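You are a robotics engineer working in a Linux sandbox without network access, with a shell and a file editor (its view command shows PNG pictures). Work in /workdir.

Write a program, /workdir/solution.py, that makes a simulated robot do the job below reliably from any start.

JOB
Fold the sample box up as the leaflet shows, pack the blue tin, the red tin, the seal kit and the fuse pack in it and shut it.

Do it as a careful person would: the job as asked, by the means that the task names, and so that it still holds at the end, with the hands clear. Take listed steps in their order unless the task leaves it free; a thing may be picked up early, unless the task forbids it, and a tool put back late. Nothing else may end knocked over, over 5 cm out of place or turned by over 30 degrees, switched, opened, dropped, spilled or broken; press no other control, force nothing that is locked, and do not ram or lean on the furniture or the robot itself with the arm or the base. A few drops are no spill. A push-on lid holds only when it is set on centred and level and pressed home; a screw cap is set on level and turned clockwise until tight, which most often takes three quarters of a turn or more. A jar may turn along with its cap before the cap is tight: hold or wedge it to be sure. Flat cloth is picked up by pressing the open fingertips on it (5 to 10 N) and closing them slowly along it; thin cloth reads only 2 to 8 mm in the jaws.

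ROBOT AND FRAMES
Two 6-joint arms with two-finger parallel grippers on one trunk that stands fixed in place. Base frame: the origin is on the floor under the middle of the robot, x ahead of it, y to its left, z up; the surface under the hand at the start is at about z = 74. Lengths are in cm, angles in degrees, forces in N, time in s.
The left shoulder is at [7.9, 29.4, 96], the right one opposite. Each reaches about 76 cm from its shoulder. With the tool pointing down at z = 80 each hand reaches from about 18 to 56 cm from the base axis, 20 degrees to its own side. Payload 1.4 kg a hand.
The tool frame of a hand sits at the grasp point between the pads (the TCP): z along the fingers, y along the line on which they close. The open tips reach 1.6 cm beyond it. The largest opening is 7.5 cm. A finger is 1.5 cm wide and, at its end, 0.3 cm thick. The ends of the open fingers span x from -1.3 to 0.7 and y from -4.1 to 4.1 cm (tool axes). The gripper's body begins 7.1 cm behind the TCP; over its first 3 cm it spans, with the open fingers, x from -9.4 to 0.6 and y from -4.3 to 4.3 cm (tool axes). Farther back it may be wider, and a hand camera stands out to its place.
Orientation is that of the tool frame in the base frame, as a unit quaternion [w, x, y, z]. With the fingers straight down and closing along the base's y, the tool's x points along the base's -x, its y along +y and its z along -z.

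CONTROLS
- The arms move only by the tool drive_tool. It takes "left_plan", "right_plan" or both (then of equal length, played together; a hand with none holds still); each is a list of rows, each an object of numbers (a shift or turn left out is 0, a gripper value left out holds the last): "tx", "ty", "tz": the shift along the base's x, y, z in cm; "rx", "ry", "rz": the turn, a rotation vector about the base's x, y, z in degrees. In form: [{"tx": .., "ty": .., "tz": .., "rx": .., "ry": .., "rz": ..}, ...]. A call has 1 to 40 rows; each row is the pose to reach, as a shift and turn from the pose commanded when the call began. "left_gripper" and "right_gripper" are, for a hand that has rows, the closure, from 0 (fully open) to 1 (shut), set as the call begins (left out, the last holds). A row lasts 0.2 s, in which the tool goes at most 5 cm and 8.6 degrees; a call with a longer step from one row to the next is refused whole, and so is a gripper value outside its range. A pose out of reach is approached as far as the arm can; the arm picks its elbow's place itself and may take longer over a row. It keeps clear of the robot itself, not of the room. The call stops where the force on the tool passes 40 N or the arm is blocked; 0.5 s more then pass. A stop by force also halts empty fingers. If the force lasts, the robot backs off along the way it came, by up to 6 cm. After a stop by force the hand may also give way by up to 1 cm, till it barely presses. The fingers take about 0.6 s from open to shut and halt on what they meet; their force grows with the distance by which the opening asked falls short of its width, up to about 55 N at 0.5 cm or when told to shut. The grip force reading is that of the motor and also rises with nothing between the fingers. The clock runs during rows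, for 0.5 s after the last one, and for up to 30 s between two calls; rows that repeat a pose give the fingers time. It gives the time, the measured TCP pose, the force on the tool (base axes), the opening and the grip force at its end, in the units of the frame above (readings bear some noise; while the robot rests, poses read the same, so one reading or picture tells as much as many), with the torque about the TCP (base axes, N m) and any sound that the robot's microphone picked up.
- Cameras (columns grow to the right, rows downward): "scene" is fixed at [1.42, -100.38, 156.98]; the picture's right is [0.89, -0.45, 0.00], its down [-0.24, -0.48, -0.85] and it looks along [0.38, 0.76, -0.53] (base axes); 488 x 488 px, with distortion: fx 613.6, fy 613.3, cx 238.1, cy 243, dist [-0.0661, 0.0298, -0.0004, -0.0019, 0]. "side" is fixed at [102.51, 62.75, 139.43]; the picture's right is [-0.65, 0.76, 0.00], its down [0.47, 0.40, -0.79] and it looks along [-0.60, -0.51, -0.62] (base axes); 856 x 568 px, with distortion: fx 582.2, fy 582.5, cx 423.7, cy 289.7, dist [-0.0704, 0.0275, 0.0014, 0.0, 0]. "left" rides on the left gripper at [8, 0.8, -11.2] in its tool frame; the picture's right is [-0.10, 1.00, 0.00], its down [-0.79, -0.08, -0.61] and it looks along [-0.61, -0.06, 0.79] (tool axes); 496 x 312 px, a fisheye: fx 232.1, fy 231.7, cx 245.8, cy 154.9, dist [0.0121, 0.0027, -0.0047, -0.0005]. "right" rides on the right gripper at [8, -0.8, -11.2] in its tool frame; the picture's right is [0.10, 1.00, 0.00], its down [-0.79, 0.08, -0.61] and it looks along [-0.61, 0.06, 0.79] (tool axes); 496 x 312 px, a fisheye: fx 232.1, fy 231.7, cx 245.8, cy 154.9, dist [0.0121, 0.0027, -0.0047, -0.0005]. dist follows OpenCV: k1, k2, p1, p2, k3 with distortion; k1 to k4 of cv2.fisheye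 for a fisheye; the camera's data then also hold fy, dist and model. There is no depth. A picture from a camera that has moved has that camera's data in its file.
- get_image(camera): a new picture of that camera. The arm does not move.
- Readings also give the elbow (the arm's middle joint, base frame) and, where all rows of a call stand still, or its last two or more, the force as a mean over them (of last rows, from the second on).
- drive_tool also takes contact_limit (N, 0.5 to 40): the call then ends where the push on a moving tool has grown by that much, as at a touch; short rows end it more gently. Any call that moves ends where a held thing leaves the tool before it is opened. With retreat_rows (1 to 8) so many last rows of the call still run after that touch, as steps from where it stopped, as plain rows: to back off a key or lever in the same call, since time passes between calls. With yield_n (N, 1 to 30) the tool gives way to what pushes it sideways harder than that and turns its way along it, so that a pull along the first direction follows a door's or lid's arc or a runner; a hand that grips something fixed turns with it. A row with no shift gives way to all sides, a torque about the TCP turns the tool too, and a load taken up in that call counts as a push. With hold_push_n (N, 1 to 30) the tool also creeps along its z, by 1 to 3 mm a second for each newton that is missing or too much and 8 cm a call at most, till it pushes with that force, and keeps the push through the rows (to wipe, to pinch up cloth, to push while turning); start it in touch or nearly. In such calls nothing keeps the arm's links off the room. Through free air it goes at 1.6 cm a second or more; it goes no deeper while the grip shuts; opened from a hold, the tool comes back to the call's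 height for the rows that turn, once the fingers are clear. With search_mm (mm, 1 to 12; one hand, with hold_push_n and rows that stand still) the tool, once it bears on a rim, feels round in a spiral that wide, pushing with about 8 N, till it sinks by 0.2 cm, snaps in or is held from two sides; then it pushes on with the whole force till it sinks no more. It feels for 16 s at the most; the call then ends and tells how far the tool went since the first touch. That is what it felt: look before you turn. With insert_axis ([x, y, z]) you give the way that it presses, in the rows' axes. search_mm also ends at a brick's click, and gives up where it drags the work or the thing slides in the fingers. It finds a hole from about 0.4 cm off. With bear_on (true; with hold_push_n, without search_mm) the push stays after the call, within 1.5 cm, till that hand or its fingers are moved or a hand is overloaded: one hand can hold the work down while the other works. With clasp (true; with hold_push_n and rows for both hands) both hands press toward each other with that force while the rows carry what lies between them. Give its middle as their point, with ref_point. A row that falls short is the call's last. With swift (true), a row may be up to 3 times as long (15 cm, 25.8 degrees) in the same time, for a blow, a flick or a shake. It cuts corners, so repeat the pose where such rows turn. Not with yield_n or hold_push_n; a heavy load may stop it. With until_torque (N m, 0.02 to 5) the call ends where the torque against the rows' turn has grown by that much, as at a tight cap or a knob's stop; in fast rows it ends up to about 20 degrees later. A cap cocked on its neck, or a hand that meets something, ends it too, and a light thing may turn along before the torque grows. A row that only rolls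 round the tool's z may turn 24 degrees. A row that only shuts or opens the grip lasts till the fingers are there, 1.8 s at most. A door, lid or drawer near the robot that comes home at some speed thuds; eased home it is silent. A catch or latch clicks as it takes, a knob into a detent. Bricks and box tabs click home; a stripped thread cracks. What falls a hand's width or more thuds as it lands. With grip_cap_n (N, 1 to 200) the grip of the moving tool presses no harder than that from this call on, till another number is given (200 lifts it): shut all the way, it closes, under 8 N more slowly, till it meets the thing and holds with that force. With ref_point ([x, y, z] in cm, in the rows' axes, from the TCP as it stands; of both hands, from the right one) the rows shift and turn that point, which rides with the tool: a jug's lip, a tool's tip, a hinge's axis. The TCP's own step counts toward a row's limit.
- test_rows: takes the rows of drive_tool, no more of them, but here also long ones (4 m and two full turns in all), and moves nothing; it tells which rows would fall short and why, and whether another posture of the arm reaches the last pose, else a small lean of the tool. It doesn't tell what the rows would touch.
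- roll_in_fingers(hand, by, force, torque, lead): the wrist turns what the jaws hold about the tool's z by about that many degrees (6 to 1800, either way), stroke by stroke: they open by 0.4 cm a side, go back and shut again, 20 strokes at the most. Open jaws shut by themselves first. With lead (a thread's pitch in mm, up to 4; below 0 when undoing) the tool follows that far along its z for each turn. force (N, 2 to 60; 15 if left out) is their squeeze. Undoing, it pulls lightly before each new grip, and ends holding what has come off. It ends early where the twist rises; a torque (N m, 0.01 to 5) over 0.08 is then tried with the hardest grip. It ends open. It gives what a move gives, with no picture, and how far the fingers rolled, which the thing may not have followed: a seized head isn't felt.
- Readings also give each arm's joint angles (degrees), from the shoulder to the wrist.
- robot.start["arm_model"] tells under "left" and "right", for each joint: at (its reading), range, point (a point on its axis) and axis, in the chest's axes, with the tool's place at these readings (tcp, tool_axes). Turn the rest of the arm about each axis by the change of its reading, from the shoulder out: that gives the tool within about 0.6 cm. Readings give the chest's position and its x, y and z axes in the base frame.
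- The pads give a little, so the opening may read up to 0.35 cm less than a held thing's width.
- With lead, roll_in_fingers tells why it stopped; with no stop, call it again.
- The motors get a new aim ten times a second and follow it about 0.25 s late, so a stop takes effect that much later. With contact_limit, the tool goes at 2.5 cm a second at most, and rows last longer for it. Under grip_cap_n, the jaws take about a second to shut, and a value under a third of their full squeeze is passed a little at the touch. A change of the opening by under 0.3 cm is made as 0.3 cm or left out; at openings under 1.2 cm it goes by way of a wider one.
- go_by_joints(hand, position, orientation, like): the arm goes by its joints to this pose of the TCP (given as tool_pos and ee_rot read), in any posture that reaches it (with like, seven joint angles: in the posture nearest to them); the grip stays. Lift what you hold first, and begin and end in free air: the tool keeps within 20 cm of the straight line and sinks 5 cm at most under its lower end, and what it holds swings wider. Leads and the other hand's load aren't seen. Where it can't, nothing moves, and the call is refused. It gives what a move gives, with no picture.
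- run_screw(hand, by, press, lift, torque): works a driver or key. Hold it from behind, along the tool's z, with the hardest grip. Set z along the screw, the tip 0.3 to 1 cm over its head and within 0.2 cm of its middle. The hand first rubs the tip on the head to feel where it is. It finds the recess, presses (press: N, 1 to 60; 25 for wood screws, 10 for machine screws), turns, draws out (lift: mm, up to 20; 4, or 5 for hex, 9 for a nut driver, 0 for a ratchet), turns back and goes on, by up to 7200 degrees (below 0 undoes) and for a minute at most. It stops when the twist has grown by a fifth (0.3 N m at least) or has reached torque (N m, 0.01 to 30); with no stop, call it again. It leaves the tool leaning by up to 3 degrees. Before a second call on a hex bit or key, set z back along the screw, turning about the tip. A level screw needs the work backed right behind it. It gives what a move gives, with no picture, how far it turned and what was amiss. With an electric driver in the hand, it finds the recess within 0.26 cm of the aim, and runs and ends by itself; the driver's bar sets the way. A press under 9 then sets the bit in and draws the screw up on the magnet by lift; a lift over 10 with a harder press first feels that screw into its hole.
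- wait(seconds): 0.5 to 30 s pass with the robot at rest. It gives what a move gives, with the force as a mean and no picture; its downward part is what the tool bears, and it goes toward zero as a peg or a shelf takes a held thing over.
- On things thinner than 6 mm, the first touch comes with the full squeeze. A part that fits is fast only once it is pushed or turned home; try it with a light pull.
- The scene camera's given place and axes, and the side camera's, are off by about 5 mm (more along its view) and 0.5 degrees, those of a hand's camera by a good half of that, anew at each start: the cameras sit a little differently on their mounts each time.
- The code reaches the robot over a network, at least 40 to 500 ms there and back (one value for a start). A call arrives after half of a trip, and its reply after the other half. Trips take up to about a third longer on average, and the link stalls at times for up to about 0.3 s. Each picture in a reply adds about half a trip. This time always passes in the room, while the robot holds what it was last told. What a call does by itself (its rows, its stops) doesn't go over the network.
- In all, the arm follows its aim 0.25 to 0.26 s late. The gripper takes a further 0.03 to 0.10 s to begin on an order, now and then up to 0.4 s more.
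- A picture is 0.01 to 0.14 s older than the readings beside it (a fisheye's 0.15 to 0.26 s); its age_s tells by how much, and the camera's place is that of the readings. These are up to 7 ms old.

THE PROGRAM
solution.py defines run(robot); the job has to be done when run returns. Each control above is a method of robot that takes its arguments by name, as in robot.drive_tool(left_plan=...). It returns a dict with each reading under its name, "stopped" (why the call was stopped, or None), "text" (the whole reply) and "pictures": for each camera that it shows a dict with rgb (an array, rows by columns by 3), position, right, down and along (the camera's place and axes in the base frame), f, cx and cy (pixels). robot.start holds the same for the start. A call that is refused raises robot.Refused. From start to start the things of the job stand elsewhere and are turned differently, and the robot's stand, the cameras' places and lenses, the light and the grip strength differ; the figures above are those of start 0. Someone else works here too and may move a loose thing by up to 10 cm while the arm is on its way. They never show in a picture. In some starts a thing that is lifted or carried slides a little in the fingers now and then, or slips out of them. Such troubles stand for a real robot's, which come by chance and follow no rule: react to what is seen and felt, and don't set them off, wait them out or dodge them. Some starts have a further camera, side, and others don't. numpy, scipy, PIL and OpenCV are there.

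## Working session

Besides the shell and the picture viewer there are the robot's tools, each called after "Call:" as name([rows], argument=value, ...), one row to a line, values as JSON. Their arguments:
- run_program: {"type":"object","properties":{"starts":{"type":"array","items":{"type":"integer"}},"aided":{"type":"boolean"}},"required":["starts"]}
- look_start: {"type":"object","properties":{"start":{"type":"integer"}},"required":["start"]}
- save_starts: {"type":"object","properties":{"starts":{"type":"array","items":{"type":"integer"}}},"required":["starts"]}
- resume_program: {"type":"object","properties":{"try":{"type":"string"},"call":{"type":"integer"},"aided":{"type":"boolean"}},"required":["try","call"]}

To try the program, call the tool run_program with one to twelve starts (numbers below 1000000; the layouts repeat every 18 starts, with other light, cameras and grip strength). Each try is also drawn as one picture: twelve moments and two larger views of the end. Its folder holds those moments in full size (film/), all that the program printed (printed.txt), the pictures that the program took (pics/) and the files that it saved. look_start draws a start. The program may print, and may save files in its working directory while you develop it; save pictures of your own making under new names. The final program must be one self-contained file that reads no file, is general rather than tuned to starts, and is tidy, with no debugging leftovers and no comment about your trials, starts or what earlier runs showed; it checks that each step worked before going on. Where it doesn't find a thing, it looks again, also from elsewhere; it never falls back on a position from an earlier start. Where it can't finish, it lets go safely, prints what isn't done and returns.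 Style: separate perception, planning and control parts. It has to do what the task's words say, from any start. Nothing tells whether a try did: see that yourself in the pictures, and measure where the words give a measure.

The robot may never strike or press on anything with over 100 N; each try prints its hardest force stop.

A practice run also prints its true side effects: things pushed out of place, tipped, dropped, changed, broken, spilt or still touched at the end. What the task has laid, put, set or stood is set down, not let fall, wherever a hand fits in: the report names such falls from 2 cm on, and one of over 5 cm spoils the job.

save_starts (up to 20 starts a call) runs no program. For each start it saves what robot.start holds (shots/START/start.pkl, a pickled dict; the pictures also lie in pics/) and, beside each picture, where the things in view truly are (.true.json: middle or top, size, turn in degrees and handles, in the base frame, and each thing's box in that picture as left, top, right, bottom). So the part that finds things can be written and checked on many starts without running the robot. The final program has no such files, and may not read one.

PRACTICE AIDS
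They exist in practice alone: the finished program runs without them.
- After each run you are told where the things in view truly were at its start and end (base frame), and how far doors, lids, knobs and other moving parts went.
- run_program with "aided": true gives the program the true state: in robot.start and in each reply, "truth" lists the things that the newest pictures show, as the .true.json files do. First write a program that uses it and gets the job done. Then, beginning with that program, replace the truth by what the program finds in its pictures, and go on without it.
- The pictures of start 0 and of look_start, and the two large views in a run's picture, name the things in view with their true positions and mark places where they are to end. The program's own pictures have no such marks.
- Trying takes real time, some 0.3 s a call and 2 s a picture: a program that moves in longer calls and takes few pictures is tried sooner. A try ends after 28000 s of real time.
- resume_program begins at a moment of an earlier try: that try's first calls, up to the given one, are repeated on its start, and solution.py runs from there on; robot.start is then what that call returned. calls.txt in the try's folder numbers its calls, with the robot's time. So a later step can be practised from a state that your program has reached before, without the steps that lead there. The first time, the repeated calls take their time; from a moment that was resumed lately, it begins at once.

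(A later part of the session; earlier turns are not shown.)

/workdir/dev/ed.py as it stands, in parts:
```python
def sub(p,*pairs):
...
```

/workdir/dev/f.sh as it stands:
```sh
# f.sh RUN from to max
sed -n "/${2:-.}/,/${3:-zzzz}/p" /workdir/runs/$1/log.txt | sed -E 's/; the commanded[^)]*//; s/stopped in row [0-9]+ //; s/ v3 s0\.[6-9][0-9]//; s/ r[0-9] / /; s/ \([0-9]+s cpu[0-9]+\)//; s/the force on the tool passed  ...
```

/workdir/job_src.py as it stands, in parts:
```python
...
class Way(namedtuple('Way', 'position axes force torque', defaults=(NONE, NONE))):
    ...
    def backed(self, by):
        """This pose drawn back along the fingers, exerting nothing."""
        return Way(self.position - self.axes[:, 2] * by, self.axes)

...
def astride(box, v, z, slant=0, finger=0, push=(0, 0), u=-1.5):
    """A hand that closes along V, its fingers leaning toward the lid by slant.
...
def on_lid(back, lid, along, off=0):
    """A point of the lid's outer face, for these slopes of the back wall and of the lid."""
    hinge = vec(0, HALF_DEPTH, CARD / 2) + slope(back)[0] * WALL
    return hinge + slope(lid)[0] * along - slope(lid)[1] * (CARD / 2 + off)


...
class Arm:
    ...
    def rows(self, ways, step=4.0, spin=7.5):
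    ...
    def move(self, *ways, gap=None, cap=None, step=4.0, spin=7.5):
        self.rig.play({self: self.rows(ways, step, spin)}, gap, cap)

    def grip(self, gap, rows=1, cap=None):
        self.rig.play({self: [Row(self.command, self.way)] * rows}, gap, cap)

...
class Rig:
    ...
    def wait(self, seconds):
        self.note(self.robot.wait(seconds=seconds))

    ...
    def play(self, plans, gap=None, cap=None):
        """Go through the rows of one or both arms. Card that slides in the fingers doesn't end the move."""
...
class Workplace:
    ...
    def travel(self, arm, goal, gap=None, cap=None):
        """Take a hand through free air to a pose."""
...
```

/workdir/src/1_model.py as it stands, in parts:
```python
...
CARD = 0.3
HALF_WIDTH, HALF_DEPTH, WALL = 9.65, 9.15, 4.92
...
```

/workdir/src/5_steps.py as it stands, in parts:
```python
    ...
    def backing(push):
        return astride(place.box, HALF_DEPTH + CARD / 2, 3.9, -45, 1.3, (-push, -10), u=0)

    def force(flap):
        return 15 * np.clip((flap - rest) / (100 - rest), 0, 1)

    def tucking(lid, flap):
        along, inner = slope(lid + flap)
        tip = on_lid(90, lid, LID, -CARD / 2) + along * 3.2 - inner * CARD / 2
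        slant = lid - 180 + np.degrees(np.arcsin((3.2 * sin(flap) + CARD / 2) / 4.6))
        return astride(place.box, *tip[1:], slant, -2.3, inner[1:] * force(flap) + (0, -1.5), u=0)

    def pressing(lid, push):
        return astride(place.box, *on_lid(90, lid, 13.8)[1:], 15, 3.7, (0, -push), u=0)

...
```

```bash
cd /workdir; cat src/4_control.py
```

```text
# =============================================================================
# Control
# =============================================================================

Row = namedtuple('Row', 'command way')


class Arm:
    """One arm: it goes by ways, and makes their pushes by leading the soft joints."""

    def __init__(self, rig, hand):
        self.rig, self.hand, self.side = rig, hand, 1 if hand == 'left' else -1
        self.chain, self.mount = Chain(rig.reply, hand), np.zeros(6)
        self.command = self.way = self.read()
        self.holding, self.bracing, self.trim = None, False, NONE

    @property
    def gap(self):
        return self.rig.reply[self.hand + '_finger_gap']

    def read(self):
        w, x, y, z = self.rig.reply[self.hand + '_ee_rot']
        return Way(vec(*self.rig.reply[self.hand + '_tool_pos']), Rotation.from_quat((x, y, z, w)).as_matrix())

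    def pose(self):
        return self.chain.actual(self.read(), self.way)

    def balls(self):
        return self.chain.balls(self.chain.solve(self.pose())[0], self.gap)

    def anchor(self, command):
        """Command a pose outright. Rows count from the commanded pose, which a stop leaves in doubt."""
        x, y, z, w = Rotation.from_matrix(command.axes).as_quat().tolist()
        try:
            self.rig.note(self.rig.robot.go_by_joints(hand=self.hand, position=command.position.tolist(), orientation=[w, x, y, z],
                                                      like=self.rig.reply[self.hand + '_joint angles']))
        except self.rig.robot.Refused:
            pass
        self.command = command

    def resync(self):
        self.anchor(self.read())
        self.way = self.chain.actual(self.command)

    def astray(self):
        read = self.read()
        return norm(read.position - self.command.position) > 1.1 or norm(turn_of(read.axes @ self.command.axes.T)) > 2

    def reaches(self, *ways, margin=2):
        return all(self.chain.margin(way) > margin for way in ways)

    def rows(self, ways, step=4.0, spin=7.5):
        def command(way):
            _, angles, shortfall = self.chain.drive(way)
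            return (Way(*way[:2]) if shortfall else self.chain.way(angles)).shifted(self.trim)

        def count(a, b, step, spin):
            return max(1, int(np.ceil(max(norm(b.position - a.position) / step, norm(turn_of(b.axes @ a.axes.T)) / spin))))

        rows = [Row(self.command, self.way)]
        for goal in ways:
            first = rows[-1]
            for share in np.linspace(0, 1, count(first.command, command(goal), step, spin) + 1)[1:]:
                way, last = first.way.toward(goal, share), rows[-1].command
                target = command(way)
                parts = count(last, target, 4.7, 8.3)
                rows += [Row(last.toward(target, (part + 1) / parts), way) for part in range(parts)]
        return rows[1:]

    def plan(self, rows):
        steps, spin = [], NONE
        for row in rows:
            short = turn_of(row.command.axes @ self.command.axes.T)
            spin = min(short, short - 360 * unit(short), key=lambda other: norm(other - spin))
            steps.append(np.r_[row.command.position - self.command.position, spin])
        return {self.hand + '_plan': [dict(zip(('tx', 'ty', 'tz', 'rx', 'ry', 'rz'), step.tolist())) for step in steps]}

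    def move(self, *ways, gap=None, cap=None, step=4.0, spin=7.5):
        self.rig.play({self: self.rows(ways, step, spin)}, gap, cap)

    def grip(self, gap, rows=1, cap=None):
        self.rig.play({self: [Row(self.command, self.way)] * rows}, gap, cap)

    def settle(self):
        """Make up for sag and friction in free air. The correction is kept until the hand travels on."""
        for _ in range(3):
            lag = self.way.tip - self.pose().tip
            if norm(lag) < 0.25:
                break
            self.trim = np.clip(self.trim + lag, -1.2, 1.2)
            self.move(self.way)

    def allows(self, rows):
        """Whether the robot would go through these rows without falling short."""
        every = len(rows) // 40 + 1
        return 'short by' not in self.rig.robot.test_rows(**self.plan(rows[::-every][::-1]))['text']


class Rig:
    """The robot, with its latest readings and what it has heard."""

    def __init__(self, robot):
        self.robot, self.reply, self.clicks = robot, robot.start, 0
        self.arms = [Arm(self, hand) for hand in ('right', 'left')]
        self.tints = {name: table_tint(picture) for name, picture in robot.start['pictures'].items()}

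    def listen(self, reply):
        self.clicks += sum(line.count('click') for line in reply['text'].splitlines() if line.startswith('heard'))
        return reply

    def note(self, reply):
        self.reply = self.listen(reply)

    def wait(self, seconds):
        self.note(self.robot.wait(seconds=seconds))

    def picture(self, camera):
        return dict(self.listen(self.robot.get_image(camera=camera))['pictures'][camera], table=self.tints[camera])

    def play(self, plans, gap=None, cap=None):
        """Go through the rows of one or both arms. Card that slides in the fingers doesn't end the move."""
        while any(plans.values()):
            length = min(20, max(map(len, plans.values())))
            played = {arm: (rows + length * [rows[-1] if rows else Row(arm.command, arm.way)])[:length]
                      for arm, rows in plans.items()}
            call = {} if cap is None else {'grip_cap_n': cap}
            for arm, rows in played.items():
                call.update(arm.plan(rows))
                if gap is not None:
                    call[arm.hand + '_gripper'] = float(np.clip(1 - gap / OPEN, 0, 1))
            self.note(self.robot.drive_tool(**call))
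            stopped, text = self.reply['stopped'], self.reply['text']
            for arm, rows in played.items():
                if stopped or f'{arm.hand} hand out of reach' in text:
                    arm.resync()
                else:
                    arm.command, arm.way = rows[-1]
            if 'left the tool' in (stopped or '') and not any(arm.holding for arm in plans):
                done = int(re.search(r'stopped in row (\d+)', text)[1])
                plans = {arm: arm.rows([row.way for row in rows[done:] or played[arm][-1:]]) for arm, rows in plans.items()}
            elif stopped or 'out of reach' in text:
                raise Trouble(f'a move was cut short ({stopped or "out of reach"})')
            else:
                plans = {arm: rows[length:] for arm, rows in plans.items()}


class Workplace:
    """What is known of the box, the things and the table, with the looking and travelling that rest on it."""

    def __init__(self, robot):
        self.rig = Rig(robot)
        self.arms = self.rig.arms
        self.fixed = {name: np.zeros(6) for name in ('scene', 'side') if name in robot.start['pictures']}
        self.box, self.things, self.packed = None, {}, []
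        self.top, self.edge, self.furniture = None, None, np.full((1, 3), 999.0)

    @property
    def front(self):
        """The arm on the side of the front wall."""
        return self.arms[bool(self.box) and self.box.mirror < 0]

    @property
    def back(self):
        return self.other(self.front)

    def other(self, arm):
        return self.arms[arm is self.arms[0]]

    def expect(self, changes):
        self.box = self.box.but(changes)

    def view(self, camera, slack=(0.4, 0.4)):
        """A new view from an arm or from a fixed camera."""
        if camera in self.fixed:
            return View(self.rig.picture(camera), slack).moved(self.fixed[camera])
        view = View(self.rig.picture(camera.hand), slack)
        return view.moved(camera_move(camera.read(), camera.pose(), camera.mount, view.position))

    def look(self, *arms, creases=None):
        """Find the box anew, and the angles of the creases that are in doubt. The first arm's view decides where it is."""
        slack = 0.08 if any(arm.bracing for arm in self.arms) else 1.5
        spread = {'x': slack, 'y': slack, 'yaw': 2 * slack, **(creases or {})}
        cameras, views = [*arms, *self.fixed], []
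        for camera in cameras:
            views.append(self.view(camera, (0.4, 0.4) if views else (0.1, 0.25)))
            if creases and len(views) < min(3, len(cameras)):
                continue
            fit = fit_box(self.box, views, spread)
            if fit.support > 0.6 and max(fit.doubt['x'], fit.doubt['y']) < 0.4:
                break
        else:
            guesses = [self.box.but(x=self.box['x'] + x, y=self.box['y'] + y) for x in (-6, 0, 6) for y in (-6, 0, 6)]
            guess = max((search_box(guess, views, {'x': 8, 'y': 8, 'yaw': 15}) for guess in guesses),
                        key=lambda guess: overlap(guess, views))
            fit = max(fit, fit_box(guess, views, {**spread, 'x': 1.5, 'y': 1.5, 'yaw': 3}), key=lambda fit: fit.support)
            if fit.support < 0.35:
                raise Trouble('the box is not seen as it should be')
        self.box = fit.box
        return fit

    def room(self, arm, without=None):
        held = arm.holding and arm.holding.name
        points = [self.furniture] + ([self.box.surface()] if self.box else [])
        points += [thing.corners() for name, thing in self.things.items() if name not in (without, held)]
        return Room(np.vstack(points), self.other(arm).balls())

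    def travel(self, arm, goal, gap=None, cap=None):
        """Take a hand through free air to a pose."""
        load, arm.trim = self.things[arm.holding.name].radius if arm.holding else 0, NONE
        found = routes(arm.chain, arm.pose(), goal, self.room(arm), max(arm.gap, gap or 0), load)
        for route, _ in zip(found, range(8)):
            rows = arm.rows(route + [goal])
            if len(rows) < 5 or arm.allows(rows):
                self.rig.play({arm: rows}, gap, cap)
                if arm.astray():
                    arm.anchor(arm.command)
                return
        raise Trouble(f'the {arm.hand} hand finds no free way')

    def approach(self, arm, way_for, gap=None, cap=None, helpers=(), **look):
        """Travel to a pose that goes with the box and look from there; follow the box if it has been moved."""
        for _ in range(4):
            before = self.box
            self.travel(arm, way_for(before), gap, cap)
            self.look(arm, *helpers, **look)
            if self.box.distance(before) < 2.5:
                return
        raise Trouble('the box does not keep its place')

    def park(self, arm):
        rest = Way(vec(31, 38 * arm.side, 95), DOWN)
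        if norm(arm.way.position - rest.position) > 1 or arm.gap < 7:
            self.travel(arm, rest, OPEN)
```

```bash
cd /workdir; cat > /tmp/e.py <<'EOF'
import sys; sys.path.insert(0,'/workdir/dev')
from ed import sub
sub('5_steps', '''        return astride(place.box, HALF_DEPTH + CARD / 2, 3.9, -45, 1.3, (-push, -10), u=0)
''', '''        return astride(place.box, HALF_DEPTH + CARD, 3.9, -60, 0, (-push, -push / 2), u=0)
''', '''    arm.move(backing(4), gap=2.6, step=0.8)
''', '''    arm.move(arm.way.backed(4), backing(0).backed(4), step=2)
    arm.grip(0, rows=4, cap=45)
    arm.move(backing(0), backing(2), step=1)
''', "backing(3 + force(flap))", "backing(2 + 1.15 * force(flap))")
EOF
python3 /tmp/e.py; cat dev/ed.py; sed -n 110,125p src/1_model.py
```

```text
def sub(p,*pairs):
    p='/workdir/src/'+{1:'1_model',2:'2_perception',3:'3_planning',4:'4_control',5:'5_steps'}[p]+'.py'
    s=open(p).read()
    for a,b in zip(pairs[::2],pairs[1::2]):
        if isinstance(a,tuple):
            i=s.index(a[0]); j=s.index(a[1],i) if a[1] else len(s); s=s[:i]+b+s[j:]
        else:
            assert a in s,a
            s=s.replace(a,b)
    open(p,'w').write(s)
    import glob
    compile(''.join(open(q).read() for q in sorted(glob.glob('/workdir/src/*.py'))),'x','exec')
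        'base': middle(None, V, 0, [(9.65, -9.15), (9.65, 9.15)]),
        'front': middle('base', -V, -9.15, [(9.65, -14.07), (9.65, -9.15)]),
        'top': middle('front', -V, -14.07, [(9.4, -14.74), (9.4, -14.07)]),
        'inner': middle('top', -V, -14.74, [(3.6, -19.55), (3.65, -19.85), (6.9, -19.85), (6.95, -19.55),
                                            (9.05, -19.55), (9.35, -14.74)]),
        'back': middle('base', V, 9.15, [(9.65, 9.15), (9.65, 14.07)]),
        'lid': middle('back', V, 14.07, [(9.2, 14.07), (9.2, 31.36)]),
        'flap': middle('lid', V, 31.36, [(8.65, 31.36), (7.55, 35.35)])}
    for side, sign in SIDES.items():
        for name, parent, (u0, v0), outward, outline in (
                ('side', 'base', (9.65, 0), U * sign, [(9.65, -8.82), (14.58, -8.82), (14.58, 8.82), (9.65, 8.82)]),
                ('front ear', side + ' side', (0, -8.82), -V,
                 [(9.95, -14.9), (13.3, -14.9), (14.4, -12.9), (14.4, -8.82), (9.95, -8.82)]),
                ('back ear', side + ' side', (0, 8.82), V,
                 [(9.95, 8.82), (14.4, 8.82), (14.4, 12.5), (13.4, 14.45), (9.95, 14.45)]),
                ('wing', 'lid', (9.2, 0), U * sign,Traceback (most recent call last):
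  File "/tmp/e.py", line 3, in <module>
    sub('5_steps', '''        return astride(place.box, HALF_DEPTH + CARD / 2, 3.9, -45, 1.3, (-push, -10), u=0)
    ~~~^^^^^^^^^^^^^^^^^^^^^^^^^^^^^^^^^^^^^^^^^^^^^^^^^^^^^^^^^^^^^^^^^^^^^^^^^^^^^^^^^^^^^^^^^^^^^^^^^^^^^^^^^
    ''', '''        return astride(place.box, HALF_DEPTH + CARD, 3.9, -60, 0, (-push, -push / 2), u=0)
    ^^^^^^^^^^^^^^^^^^^^^^^^^^^^^^^^^^^^^^^^^^^^^^^^^^^^^^^^^^^^^^^^^^^^^^^^^^^^^^^^^^^^^^^^^^^^^^^^^^
    ...<3 lines>...
        arm.move(backing(0), backing(2), step=1)
        ^^^^^^^^^^^^^^^^^^^^^^^^^^^^^^^^^^^^^^^^
    ''', "backing(3 + force(flap))", "backing(2 + 1.15 * force(flap))")
    ^^^^^^^^^^^^^^^^^^^^^^^^^^^^^^^^^^^^^^^^^^^^^^^^^^^^^^^^^^^^^^^^^^^
  File "/workdir/dev/ed.py", line 2, in sub
    p='/workdir/src/'+{1:'1_model',2:'2_perception',3:'3_planning',4:'4_control',5:'5_steps'}[p]+'.py'
                      ~~~~~~~~~~~~~~~~~~~~~~~~~~~~~~~~~~~~~~~~~~~~~~~~~~~~~~~~~~~~~~~~~~~~~~~^^^
KeyError: '5_steps'
```

Call:
resume_program(try="119_start4", call=616, aided=true)

```text
start 4: the program ran to its end; ended at 1010 s after 36 calls; force stops 0; side effects: none; picture: runs/122_start4/film.png
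truly, at the start (base frame, cm): sample box middle [40.9, 2.1, 74.1], turned 169.0 degrees; blue tin middle [56.0, -26.7, 74.9], turned 159.0 degrees; sample box inside top [40.8, 2.0, 74.3], turned 169.0 degrees; red tin middle [28.3, -38.5, 74.9], turned 125.0 degrees; seal kit middle [50.0, 26.9, 74.9], turned 166.0 degrees; fuse pack middle [29.4, 35.8, 74.9], turned 44.0 degrees; sample box right lid wing middle [25.5, -18.3, 74.1], turned to 0.0 degrees (shut 90.0, open 0.0); sample box lid middle [36.5, -20.2, 74.1], turned to 0.0 degrees (shut 90.0, open 0.0); sample box right front ear middle [31.2, 16.0, 74.1], turned to -0.0 degrees (shut 90.0, open 0.0); sample box right back ear middle [26.8, -6.9, 74.1], turned to 0.0 degrees (shut 90.0, open 0.0); sample box back wall middle [38.6, -9.3, 74.1], turned to -0.0 degrees (shut 90.0, open 0.0); sample box right side middle [29.0, 4.5, 74.1], turned to 0.0 degrees (shut 90.0, open 0.0); sample box lid flap middle [34.4, -30.6, 74.1], turned to 0.0 degrees (shut 90.0, open 0.0); sample box front wall middle [43.1, 13.6, 74.1], turned to -0.0 degrees (shut 90.0, open 0.0); sample box wall top middle [43.6, 16.3, 74.1], turned to -0.0 degrees (shut 90.0, open 0.0); sample box inner wall middle [44.2, 19.0, 74.1], turned to 0.0 degrees (shut 90.0, open 0.0)
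truly, at the end (base frame, cm): sample box middle [39.0, 13.5, 74.1], turned -179.0 degrees; blue tin middle [43.7, 7.7, 75.2], turned -20.0 degrees; sample box inside top [39.0, 13.4, 74.3], turned -179.0 degrees; red tin middle [35.1, 7.5, 75.2], turned -69.0 degrees; seal kit middle [43.5, 16.4, 75.2], turned 91.0 degrees; fuse pack middle [34.9, 16.8, 75.2], turned -89.0 degrees; sample box wall top middle [38.8, 22.4, 79.1], turned to 87.5 degrees (shut 90.0, open 0.0); sample box front wall middle [38.8, 22.7, 76.6], turned to 89.4 degrees (shut 90.0, open 0.0); sample box inner wall middle [38.8, 22.0, 76.7], turned to 91.6 degrees (shut 90.0, open 0.0); sample box right side middle [29.3, 13.3, 76.6], turned to 89.1 degrees (shut 90.0, open 0.0); sample box lid flap middle [39.2, 5.8, 96.6], turned to 12.2 degrees (shut 90.0, open 0.0); sample box right lid wing middle [29.9, 4.8, 86.3], turned to 86.3 degrees (shut 90.0, open 0.0); sample box left side middle [48.7, 13.8, 76.6], turned to 89.1 degrees (shut 90.0, open 0.0); sample box lid middle [39.3, 3.1, 86.3], turned to 52.8 degrees (shut 90.0, open 0.0); sample box left lid wing middle [48.4, 5.3, 86.3], turned to 90.0 degrees (shut 90.0, open 0.0); sample box right back ear middle [32.3, 4.4, 76.6], turned to 86.3 degrees (shut 90.0, open 0.0)
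truly, parts that move: sample box right lid wing turns from 90 (shut) to 0 (open) degrees: 0 at the start, 0 to 87.7 on the way, 86.3 at the end; sample box lid turns from 90 (shut) to 0 (open) degrees: 0 at the start, 0 to 88.7 on the way, 52.8 at the end; sample box right front ear turns from 90 (shut) to 0 (open) degrees: -0 at the start, -0 to -0 on the way, -0 at the end; sample box right back ear turns from 90 (shut) to 0 (open) degrees: 0 at the start, 0 to 90.1 on the way, 86.3 at the end; sample box back wall turns from 90 (shut) to 0 (open) degrees: -0 at the start, -0 to 90.5 on the way, 49.7 at the end; sample box right side turns from 90 (shut) to 0 (open) degrees: 0 at the start, 0 to 89.1 on the way, 89.1 at the end; sample box lid flap turns from 90 (shut) to 0 (open) degrees: 0 at the start, -9.8 to 56.3 on the way, 12.2 at the end; sample box front wall turns from 90 (shut) to 0 (open) degrees: -0 at the start, -0 to 89.5 on the way, 89.4 at the end
FAIL shut the lid
```

```bash
cd /workdir; sh dev/f.sh 122_start4 . zzz 40 170
```

```text
 619 l [0.1 -9.9 2.9] d[0.3 -0.3 0.4] F[3 0 -2] g0.00 back 28 lid 31 flap 56
 622 r [0 19.1 5.1] d[0.2 0.2 -0.3] F[-6 -2 4] g7.49 back 40 lid 31 flap 56
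 623 r [-0.2 7.3 5.3] d[-0.1 0.6 -0.4] F[4 -3 -3] g7.49 back 90 lid 61 flap 56
 624 l [-0.1 -6.3 14.6] d[0.1 -0.5 -0.1] F[6 3 1] g4.56 back 90 lid 63 flap 56
 625 l [-0.1 -7.7 10.5] d[0 -0.1 -0.3] F[-3 -2 -1] g4.56 back 90 lid 67 flap 56
 626 r [0 7.4 3.9] d[0.1 -0.5 -0.9] F[1 3 -5] g5.28 back 87 lid 86 flap 56
 627 l [0.2 -5.6 9.9] d[0.1 1.2 -0.4] F[-2 0 0] g4.56 back 87 lid 88 flap 44
 TEXT 628 974.0 ['(right hand): LEFT
 anchor 629 left 0.8s [0 0 -0] 
 anchor 630 right 0.9s [0 -0 0] 
 631 l [0.2 -0.8 10.2] d[-0.1 3.4 0.3] F[-2 0 -1] g4.56 back 90 lid 72 flap 45
 632 l [-0.1 3.2 11.2] d[-0.6 5.8 1.9] r13 F[7 4 1] g4.56 back 89 lid 64 flap 45
 633 l [-0 2.8 10.8] d[-0.5 5.7 2.8] r13 F[-2 -1 -2] g4.56 back 89 lid 64 flap 45
 634 l [-0 2 9.5] d[-0.5 5.3 3.6] r13 F[-5 -1 0] g4.56 back 89 lid 73 flap 45
 635 l [0.3 -1.4 7.3] d[0.1 1.5 1.2] F[5 -2 -5] g4.51 back 90 lid 86 flap 37
 636 l [0.2 0.5 6.8] d[0.3 1.2 0.8] F[3 -2 -8] g7.37 back 90 lid 87 flap 24
 637 l [0.1 0.5 6.4] d[0.2 1.3 2.4] F[0 -5 -25] g7.32 back 90 lid 88 flap 6
 638 l [0.1 0.5 6.3] d[0.3 1.3 2.3] F[0 -4 -25] g7.32 back 90 lid 89 flap -7
 639 r [-1.8 22.2 10.8] d[-0 0.1 -0.3] F[1 0 2] g2.47 back 90 lid 89 flap -10
 640 l [-0.2 -2.7 8.7] d[-0.3 0.3 -0.3] F[0 -1 0] g7.42 back 88 lid 83 flap 9
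 641 l [0.1 -5.7 11.7] d[-0.1 -0 -0.3] F[0 0 4] g7.42 back 86 lid 79 flap 10
 look 644 e(0.3,1.1,-1) at(39.0,13.5,-179) back 81/86 lid 84/79
FAIL 19 shut the lid n 648 Trouble('the lid does not stay shut') (39.0,13.5,-179) f89 t88 i92 back 50 lid 53 flap 12 fs 89 ffe 90 fbe 90 fw 90 ns 89 nfe 90 nbe 86 nw 86
['shut_lid:2026']
```

```bash
cd /workdir; sed -i "s/sub('5_steps'/sub(5/" /tmp/e.py; python3 /tmp/e.py && echo ok
```

```text
ok
```

Call:
resume_program(try="119_start4", call=616, aided=true)

```text
start 4: the program ran to its end; ended at 1018 s after 37 calls; force stops 0; side effects: none; picture: runs/123_start4/film.png
truly, at the start (base frame, cm): sample box middle [40.9, 2.1, 74.1], turned 169.0 degrees; blue tin middle [56.0, -26.7, 74.9], turned 159.0 degrees; sample box inside top [40.8, 2.0, 74.3], turned 169.0 degrees; red tin middle [28.3, -38.5, 74.9], turned 125.0 degrees; seal kit middle [50.0, 26.9, 74.9], turned 166.0 degrees; fuse pack middle [29.4, 35.8, 74.9], turned 44.0 degrees; sample box right lid wing middle [25.5, -18.3, 74.1], turned to 0.0 degrees (shut 90.0, open 0.0); sample box lid middle [36.5, -20.2, 74.1], turned to 0.0 degrees (shut 90.0, open 0.0); sample box right front ear middle [31.2, 16.0, 74.1], turned to -0.0 degrees (shut 90.0, open 0.0); sample box right back ear middle [26.8, -6.9, 74.1], turned to 0.0 degrees (shut 90.0, open 0.0); sample box back wall middle [38.6, -9.3, 74.1], turned to -0.0 degrees (shut 90.0, open 0.0); sample box right side middle [29.0, 4.5, 74.1], turned to 0.0 degrees (shut 90.0, open 0.0); sample box lid flap middle [34.4, -30.6, 74.1], turned to 0.0 degrees (shut 90.0, open 0.0); sample box front wall middle [43.1, 13.6, 74.1], turned to -0.0 degrees (shut 90.0, open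 0.0); sample box wall top middle [43.6, 16.3, 74.1], turned to -0.0 degrees (shut 90.0, open 0.0); sample box inner wall middle [44.2, 19.0, 74.1], turned to 0.0 degrees (shut 90.0, open 0.0)
truly, at the end (base frame, cm): sample box middle [39.3, 12.6, 74.1], turned 176.0 degrees; blue tin middle [43.4, 6.4, 75.2], turned -25.0 degrees; sample box inside top [39.3, 12.4, 74.3], turned 176.0 degrees; red tin middle [34.8, 7.2, 75.2], turned -73.0 degrees; seal kit middle [44.0, 15.2, 75.2], turned 86.0 degrees; fuse pack middle [35.4, 16.3, 75.2], turned -94.0 degrees; sample box wall top middle [39.9, 21.4, 79.1], turned to 80.6 degrees (shut 90.0, open 0.0); sample box front wall middle [39.9, 21.7, 76.6], turned to 89.5 degrees (shut 90.0, open 0.0); sample box inner wall middle [39.9, 21.0, 76.8], turned to 98.4 degrees (shut 90.0, open 0.0); sample box right side middle [29.6, 13.3, 76.6], turned to 88.9 degrees (shut 90.0, open 0.0); sample box left side middle [49.0, 11.9, 76.6], turned to 88.7 degrees (shut 90.0, open 0.0); sample box right lid wing middle [29.2, 2.2, 86.8], turned to 86.3 degrees (shut 90.0, open 0.0); sample box lid flap middle [38.5, 1.1, 96.0], turned to 62.2 degrees (shut 90.0, open 0.0); sample box right back ear middle [31.7, 4.1, 76.6], turned to 85.7 degrees (shut 90.0, open 0.0); sample box lid middle [38.4, -0.3, 86.4], turned to 41.3 degrees (shut 90.0, open 0.0); sample box left lid wing middle [47.7, 1.0, 86.8], turned to 89.9 degrees (shut 90.0, open 0.0)
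truly, parts that move: sample box right lid wing turns from 90 (shut) to 0 (open) degrees: 0 at the start, 0 to 87.2 on the way, 86.3 at the end; sample box lid turns from 90 (shut) to 0 (open) degrees: 0 at the start, 0 to 75 on the way, 41.3 at the end; sample box right front ear turns from 90 (shut) to 0 (open) degrees: -0 at the start, -0 to -0 on the way, -0 at the end; sample box right back ear turns from 90 (shut) to 0 (open) degrees: 0 at the start, 0 to 93 on the way, 85.7 at the end; sample box back wall turns from 90 (shut) to 0 (open) degrees: -0 at the start, -0 to 90.5 on the way, 46.3 at the end; sample box right side turns from 90 (shut) to 0 (open) degrees: 0 at the start, 0 to 88.9 on the way, 88.9 at the end; sample box lid flap turns from 90 (shut) to 0 (open) degrees: 0 at the start, 0 to 124.7 on the way, 62.2 at the end; sample box front wall turns from 90 (shut) to 0 (open) degrees: -0 at the start, -0 to 89.5 on the way, 89.5 at the end
FAIL shut the lid
```

```bash
cd /workdir; sh dev/f.sh 123_start4 . zzz 40 170
```

```text
 619 l [0.1 -9.9 2.9] d[0.3 -0.3 0.4] F[3 0 -2] g0.00 back 28 lid 31 flap 56
 622 r [-0 19.1 4.9] d[0.1 0.2 -0.4] F[-5 -2 4] g7.49 back 40 lid 31 flap 56
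 623 r [-0.3 7.4 5.3] d[-0.1 0.6 -0.5] F[3 -3 -2] g7.49 back 90 lid 61 flap 56
 624 l [-0.1 -6.2 14.6] d[0.1 -0.4 -0.1] F[7 4 1] g4.56 back 90 lid 63 flap 56
 625 l [-0.1 -7.8 10.6] d[0 -0.1 -0.2] F[-3 -2 -1] g4.56 back 90 lid 67 flap 56
 626 r [0.3 12.7 6 ] d[0.3 0.1 0.1] F[0 1 -2] g7.49 back 90 lid 67 flap 56
 627 r [0.1 12.7 6 ] d[0.2 0.1 0.1] F[0 1 -1] g0.00 back 90 lid 67 flap 56
 628 r [-0 9.1 3.9] d[0.1 -0.1 0 ] F[-4 -1 2] g0.00 back 90 lid 67 flap 56
 629 l [-0.3 -6.5 9.8] d[-0.1 0.4 -0.5] F[-1 1 -2] g4.56 back 90 lid 68 flap 82
 630 l [-0.4 -3.9 10.1] d[-0.2 1.9 0.2] F[1 5 -3] g4.58 back 85 lid 71 flap 125
 631 l [-0.3 1.8 11.7] d[0 5.7 2.3] r13 F[-1 -1 -4] g4.56 back 75 lid 54 flap 74
 632 l [-0.3 1.5 11 ] d[0 5.7 2.9] r13 F[-1 -1 -1] g4.56 back 75 lid 58 flap 77
 633 l [-0.4 1.3 10.4] d[0 5.8 4.5] r15 F[-2 -3 -2] g4.58 back 78 lid 58 flap 84
 634 l [-0.2 -1.6 8.6] d[0.1 2.6 2.5] F[2 -3 -6] g4.68 back 90 lid 57 flap 67
 635 l [-0.3 -2.6 8.5] d[0.1 2.8 2.5] r11 F[-1 3 -12] g7.49 back 83 lid 66 flap 62
 636 l [-0.3 -2.6 8.2] d[0.1 3 4.2] r13 F[3 5 -26] g7.51 back 84 lid 67 flap 62
 637 l [-0.3 -1.4 6.8] d[0.3 4 3.3] r14 F[1 1 -24] g7.51 back 85 lid 74 flap 62
 638 r [0.3 20.5 3.5] d[-0.1 -0.1 -0.3] F[0 1 1] g0.00 back 85 lid 75 flap 62
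 TEXT 639 1004.9 ['(left hand): LEFT
 anchor 640 left 0.8s [-0 -0.1 0.1] 
 641 l [-0.2 -3.6 10.1] d[0.3 1.7 1.1] F[7 -3 -2] g7.32 back 89 lid 55 flap 62
 642 l [-0.6 -6.5 11.7] d[-0 -0 -0.3] F[-7 -1 1] g7.20 back 88 lid 57 flap 62
 look 645 e(0.1,0.4,-0) at(39.3,12.6,176) back 88/88 lid 58/57
FAIL 19 shut the lid n 649 Trouble('the lid does not stay shut') (39.3,12.6,176) f90 t81 i98 back 46 lid 41 flap 62 fs 89 ffe 90 fbe 89 fw 90 ns 89 nfe 90 nbe 86 nw 86
['shut_lid:2028']
```

```bash
cd /workdir; cat > /tmp/e.py <<'EOF'
import sys; sys.path.insert(0,'/workdir/dev')
from ed import sub
sub(5, "        return 15 * np.clip((flap - rest) / (100 - rest), 0, 1)", "        return 7 * np.clip((flap - rest) / (100 - rest), 0, 1)",
('''    def pressing(lid, push):''', '''    back, lid = place.box['back'], place.box['back'] + place.box['lid']
    place.travel(guide, astride(place.box, -13'''),
'''    def pressing(lid, slant, push):
        return astride(place.box, *on_lid(90, lid, 13.4)[1:], slant, 2.3, push, u=0)

''',
('''    for lid, flap in ((157, (rest + 88) / 2)''', '''def shut_lid'''),
'''    for lid, flap in ((157, (rest + 88) / 2), (157, 88), (158, 102), (163, 102), (169, 100)):
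        place.rig.play({guide: guide.rows([tucking(lid, flap)], 0.7), arm: arm.rows([backing(2 + 1.15 * force(flap))], 0.7)})
    place.rig.play({guide: guide.rows([pressing(173, 18, (4, -5))], 0.7, 3), arm: arm.rows([backing(7)], 0.7)})
    place.rig.play({guide: guide.rows([pressing(181, -3, (0, -15))], 0.7, 3), arm: arm.rows([backing(5)], 0.7)})
    place.rig.wait(8)
    arm.move(backing(0).backed(0.5), backing(0).backed(9), step=2)
    guide.move(pressing(178, -3, (0, 0)), pressing(160, 5, (0, 0)), step=1)
    guide.move(astride(place.box, -14, 12, 30, u=0))


''')
EOF
python3 /tmp/e.py && echo ok
```

```text
ok
```

Call:
resume_program(try="119_start4", call=616, aided=true)

```text
start 4: the program ran to its end; ended at 1009 s after 30 calls; force stops 0; side effects: none; picture: runs/124_start4/film.png
truly, at the start (base frame, cm): sample box middle [40.9, 2.1, 74.1], turned 169.0 degrees; blue tin middle [56.0, -26.7, 74.9], turned 159.0 degrees; sample box inside top [40.8, 2.0, 74.3], turned 169.0 degrees; red tin middle [28.3, -38.5, 74.9], turned 125.0 degrees; seal kit middle [50.0, 26.9, 74.9], turned 166.0 degrees; fuse pack middle [29.4, 35.8, 74.9], turned 44.0 degrees; sample box right lid wing middle [25.5, -18.3, 74.1], turned to 0.0 degrees (shut 90.0, open 0.0); sample box lid middle [36.5, -20.2, 74.1], turned to 0.0 degrees (shut 90.0, open 0.0); sample box right front ear middle [31.2, 16.0, 74.1], turned to -0.0 degrees (shut 90.0, open 0.0); sample box right back ear middle [26.8, -6.9, 74.1], turned to 0.0 degrees (shut 90.0, open 0.0); sample box back wall middle [38.6, -9.3, 74.1], turned to -0.0 degrees (shut 90.0, open 0.0); sample box right side middle [29.0, 4.5, 74.1], turned to 0.0 degrees (shut 90.0, open 0.0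); sample box lid flap middle [34.4, -30.6, 74.1], turned to 0.0 degrees (shut 90.0, open 0.0); sample box front wall middle [43.1, 13.6, 74.1], turned to -0.0 degrees (shut 90.0, open 0.0); sample box wall top middle [43.6, 16.3, 74.1], turned to -0.0 degrees (shut 90.0, open 0.0); sample box inner wall middle [44.2, 19.0, 74.1], turned to 0.0 degrees (shut 90.0, open 0.0)
truly, at the end (base frame, cm): sample box middle [38.7, 5.4, 74.1], turned 177.0 degrees; fuse pack middle [34.8, 9.1, 75.2], turned -93.0 degrees; sample box wall top middle [39.2, 14.2, 79.1], turned to 80.9 degrees (shut 90.0, open 0.0); sample box front wall middle [39.2, 14.6, 76.6], turned to 89.5 degrees (shut 90.0, open 0.0); sample box inner wall middle [39.2, 13.9, 76.7], turned to 98.1 degrees (shut 90.0, open 0.0); sample box lid flap middle [39.1, 13.4, 76.4], turned to 85.1 degrees (shut 90.0, open 0.0); sample box right side middle [29.1, 5.9, 76.6], turned to 89.6 degrees (shut 90.0, open 0.0); sample box right lid wing middle [29.4, 5.4, 76.8], turned to 87.9 degrees (shut 90.0, open 0.0); sample box lid middle [38.7, 4.7, 78.7], turned to 94.6 degrees (shut 90.0, open 0.0); sample box right back ear middle [31.4, -3.1, 76.6], turned to 89.7 degrees (shut 90.0, open 0.0); sample box back wall middle [38.3, -3.9, 76.6], turned to 87.6 degrees (shut 90.0, open 0.0); sample box left side middle [48.4, 4.9, 76.6], turned to 89.6 degrees (shut 90.0, open 0.0)
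truly, parts that move: sample box right lid wing turns from 90 (shut) to 0 (open) degrees: 0 at the start, 0 to 87.9 on the way, 87.9 at the end; sample box lid turns from 90 (shut) to 0 (open) degrees: 0 at the start, 0 to 94.6 on the way, 94.6 at the end; sample box right front ear turns from 90 (shut) to 0 (open) degrees: -0 at the start, -0 to -0 on the way, -0 at the end; sample box right back ear turns from 90 (shut) to 0 (open) degrees: 0 at the start, 0 to 90 on the way, 89.7 at the end; sample box back wall turns from 90 (shut) to 0 (open) degrees: -0 at the start, -0 to 90.5 on the way, 87.6 at the end; sample box right side turns from 90 (shut) to 0 (open) degrees: 0 at the start, 0 to 89.6 on the way, 89.6 at the end; sample box lid flap turns from 90 (shut) to 0 (open) degrees: 0 at the start, 0 to 119.1 on the way, 85.1 at the end; sample box front wall turns from 90 (shut) to 0 (open) degrees: -0 at the start, -0 to 89.5 on the way, 89.5 at the end
```

```bash
cd /workdir; sh dev/f.sh 124_start4 '^ 628' zzz 40 170
```

```text
 628 r [0.1 9.1 4 ] d[0.2 -0.1 0.1] F[-2 0 2] g0.00 back 90 lid 67 flap 56
 629 l [-0.2 -7.2 9.8] d[-0 -0.1 -0.5] F[-5 0 -1] g4.56 back 90 lid 68 flap 70
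 630 l [-0.3 -6 9.8] d[-0.1 0.3 -0.1] F[-3 2 -1] g4.58 back 90 lid 68 flap 92
 631 l [-0.3 -4.5 9.7] d[-0.1 1.1 0.4] F[7 5 -2] g4.58 back 86 lid 70 flap 116
 632 l [-0.3 -4.5 8.8] d[-0 1.3 0.8] F[-3 3 -2] g4.58 back 86 lid 75 flap 119
 633 l [-0.2 -4.9 7.3] d[-0 1.3 0.8] F[0 3 -2] g4.58 back 86 lid 80 flap 119
 634 l [-0.3 -5.7 5.8] d[-0 0.7 -0.3] F[0 3 -2] g4.61 back 87 lid 87 flap 100
 635 l [-0.2 -5.9 4.8] d[0.1 0.6 -0.3] F[-1 -1 -13] g4.56 back 88 lid 95 flap 85
 636 l [-0.2 -5.9 4.8] d[0.1 0.6 -0.3] F[2 1 -14] g4.56 back 88 lid 95 flap 85
 637 r [-0.3 17.3 8.1] d[-0.1 0 -0.3] F[6 3 0] g0.00 back 88 lid 95 flap 85
 638 l [-0.2 -5.6 9.3] d[0 -0.2 -0.2] F[-1 -1 1] g4.56 back 88 lid 95 flap 85
 639 l [-0.3 -13.9 12 ] d[-0.1 -0.2 -0 ] F[4 -1 1] g4.56 back 88 lid 95 flap 85
 look 642 e(0.4,0.4,-0) at(38.7,5.4,177) back 90/88 lid 98/95
== ck20 n646 t1009 shut the lid (38.7,5.4,177) f90 t81 i98 back 88 lid 95 flap 85 fs 90 ffe 90 fbe 90 fw 90 ns 90 nfe 90 nbe 90 nw 88
```

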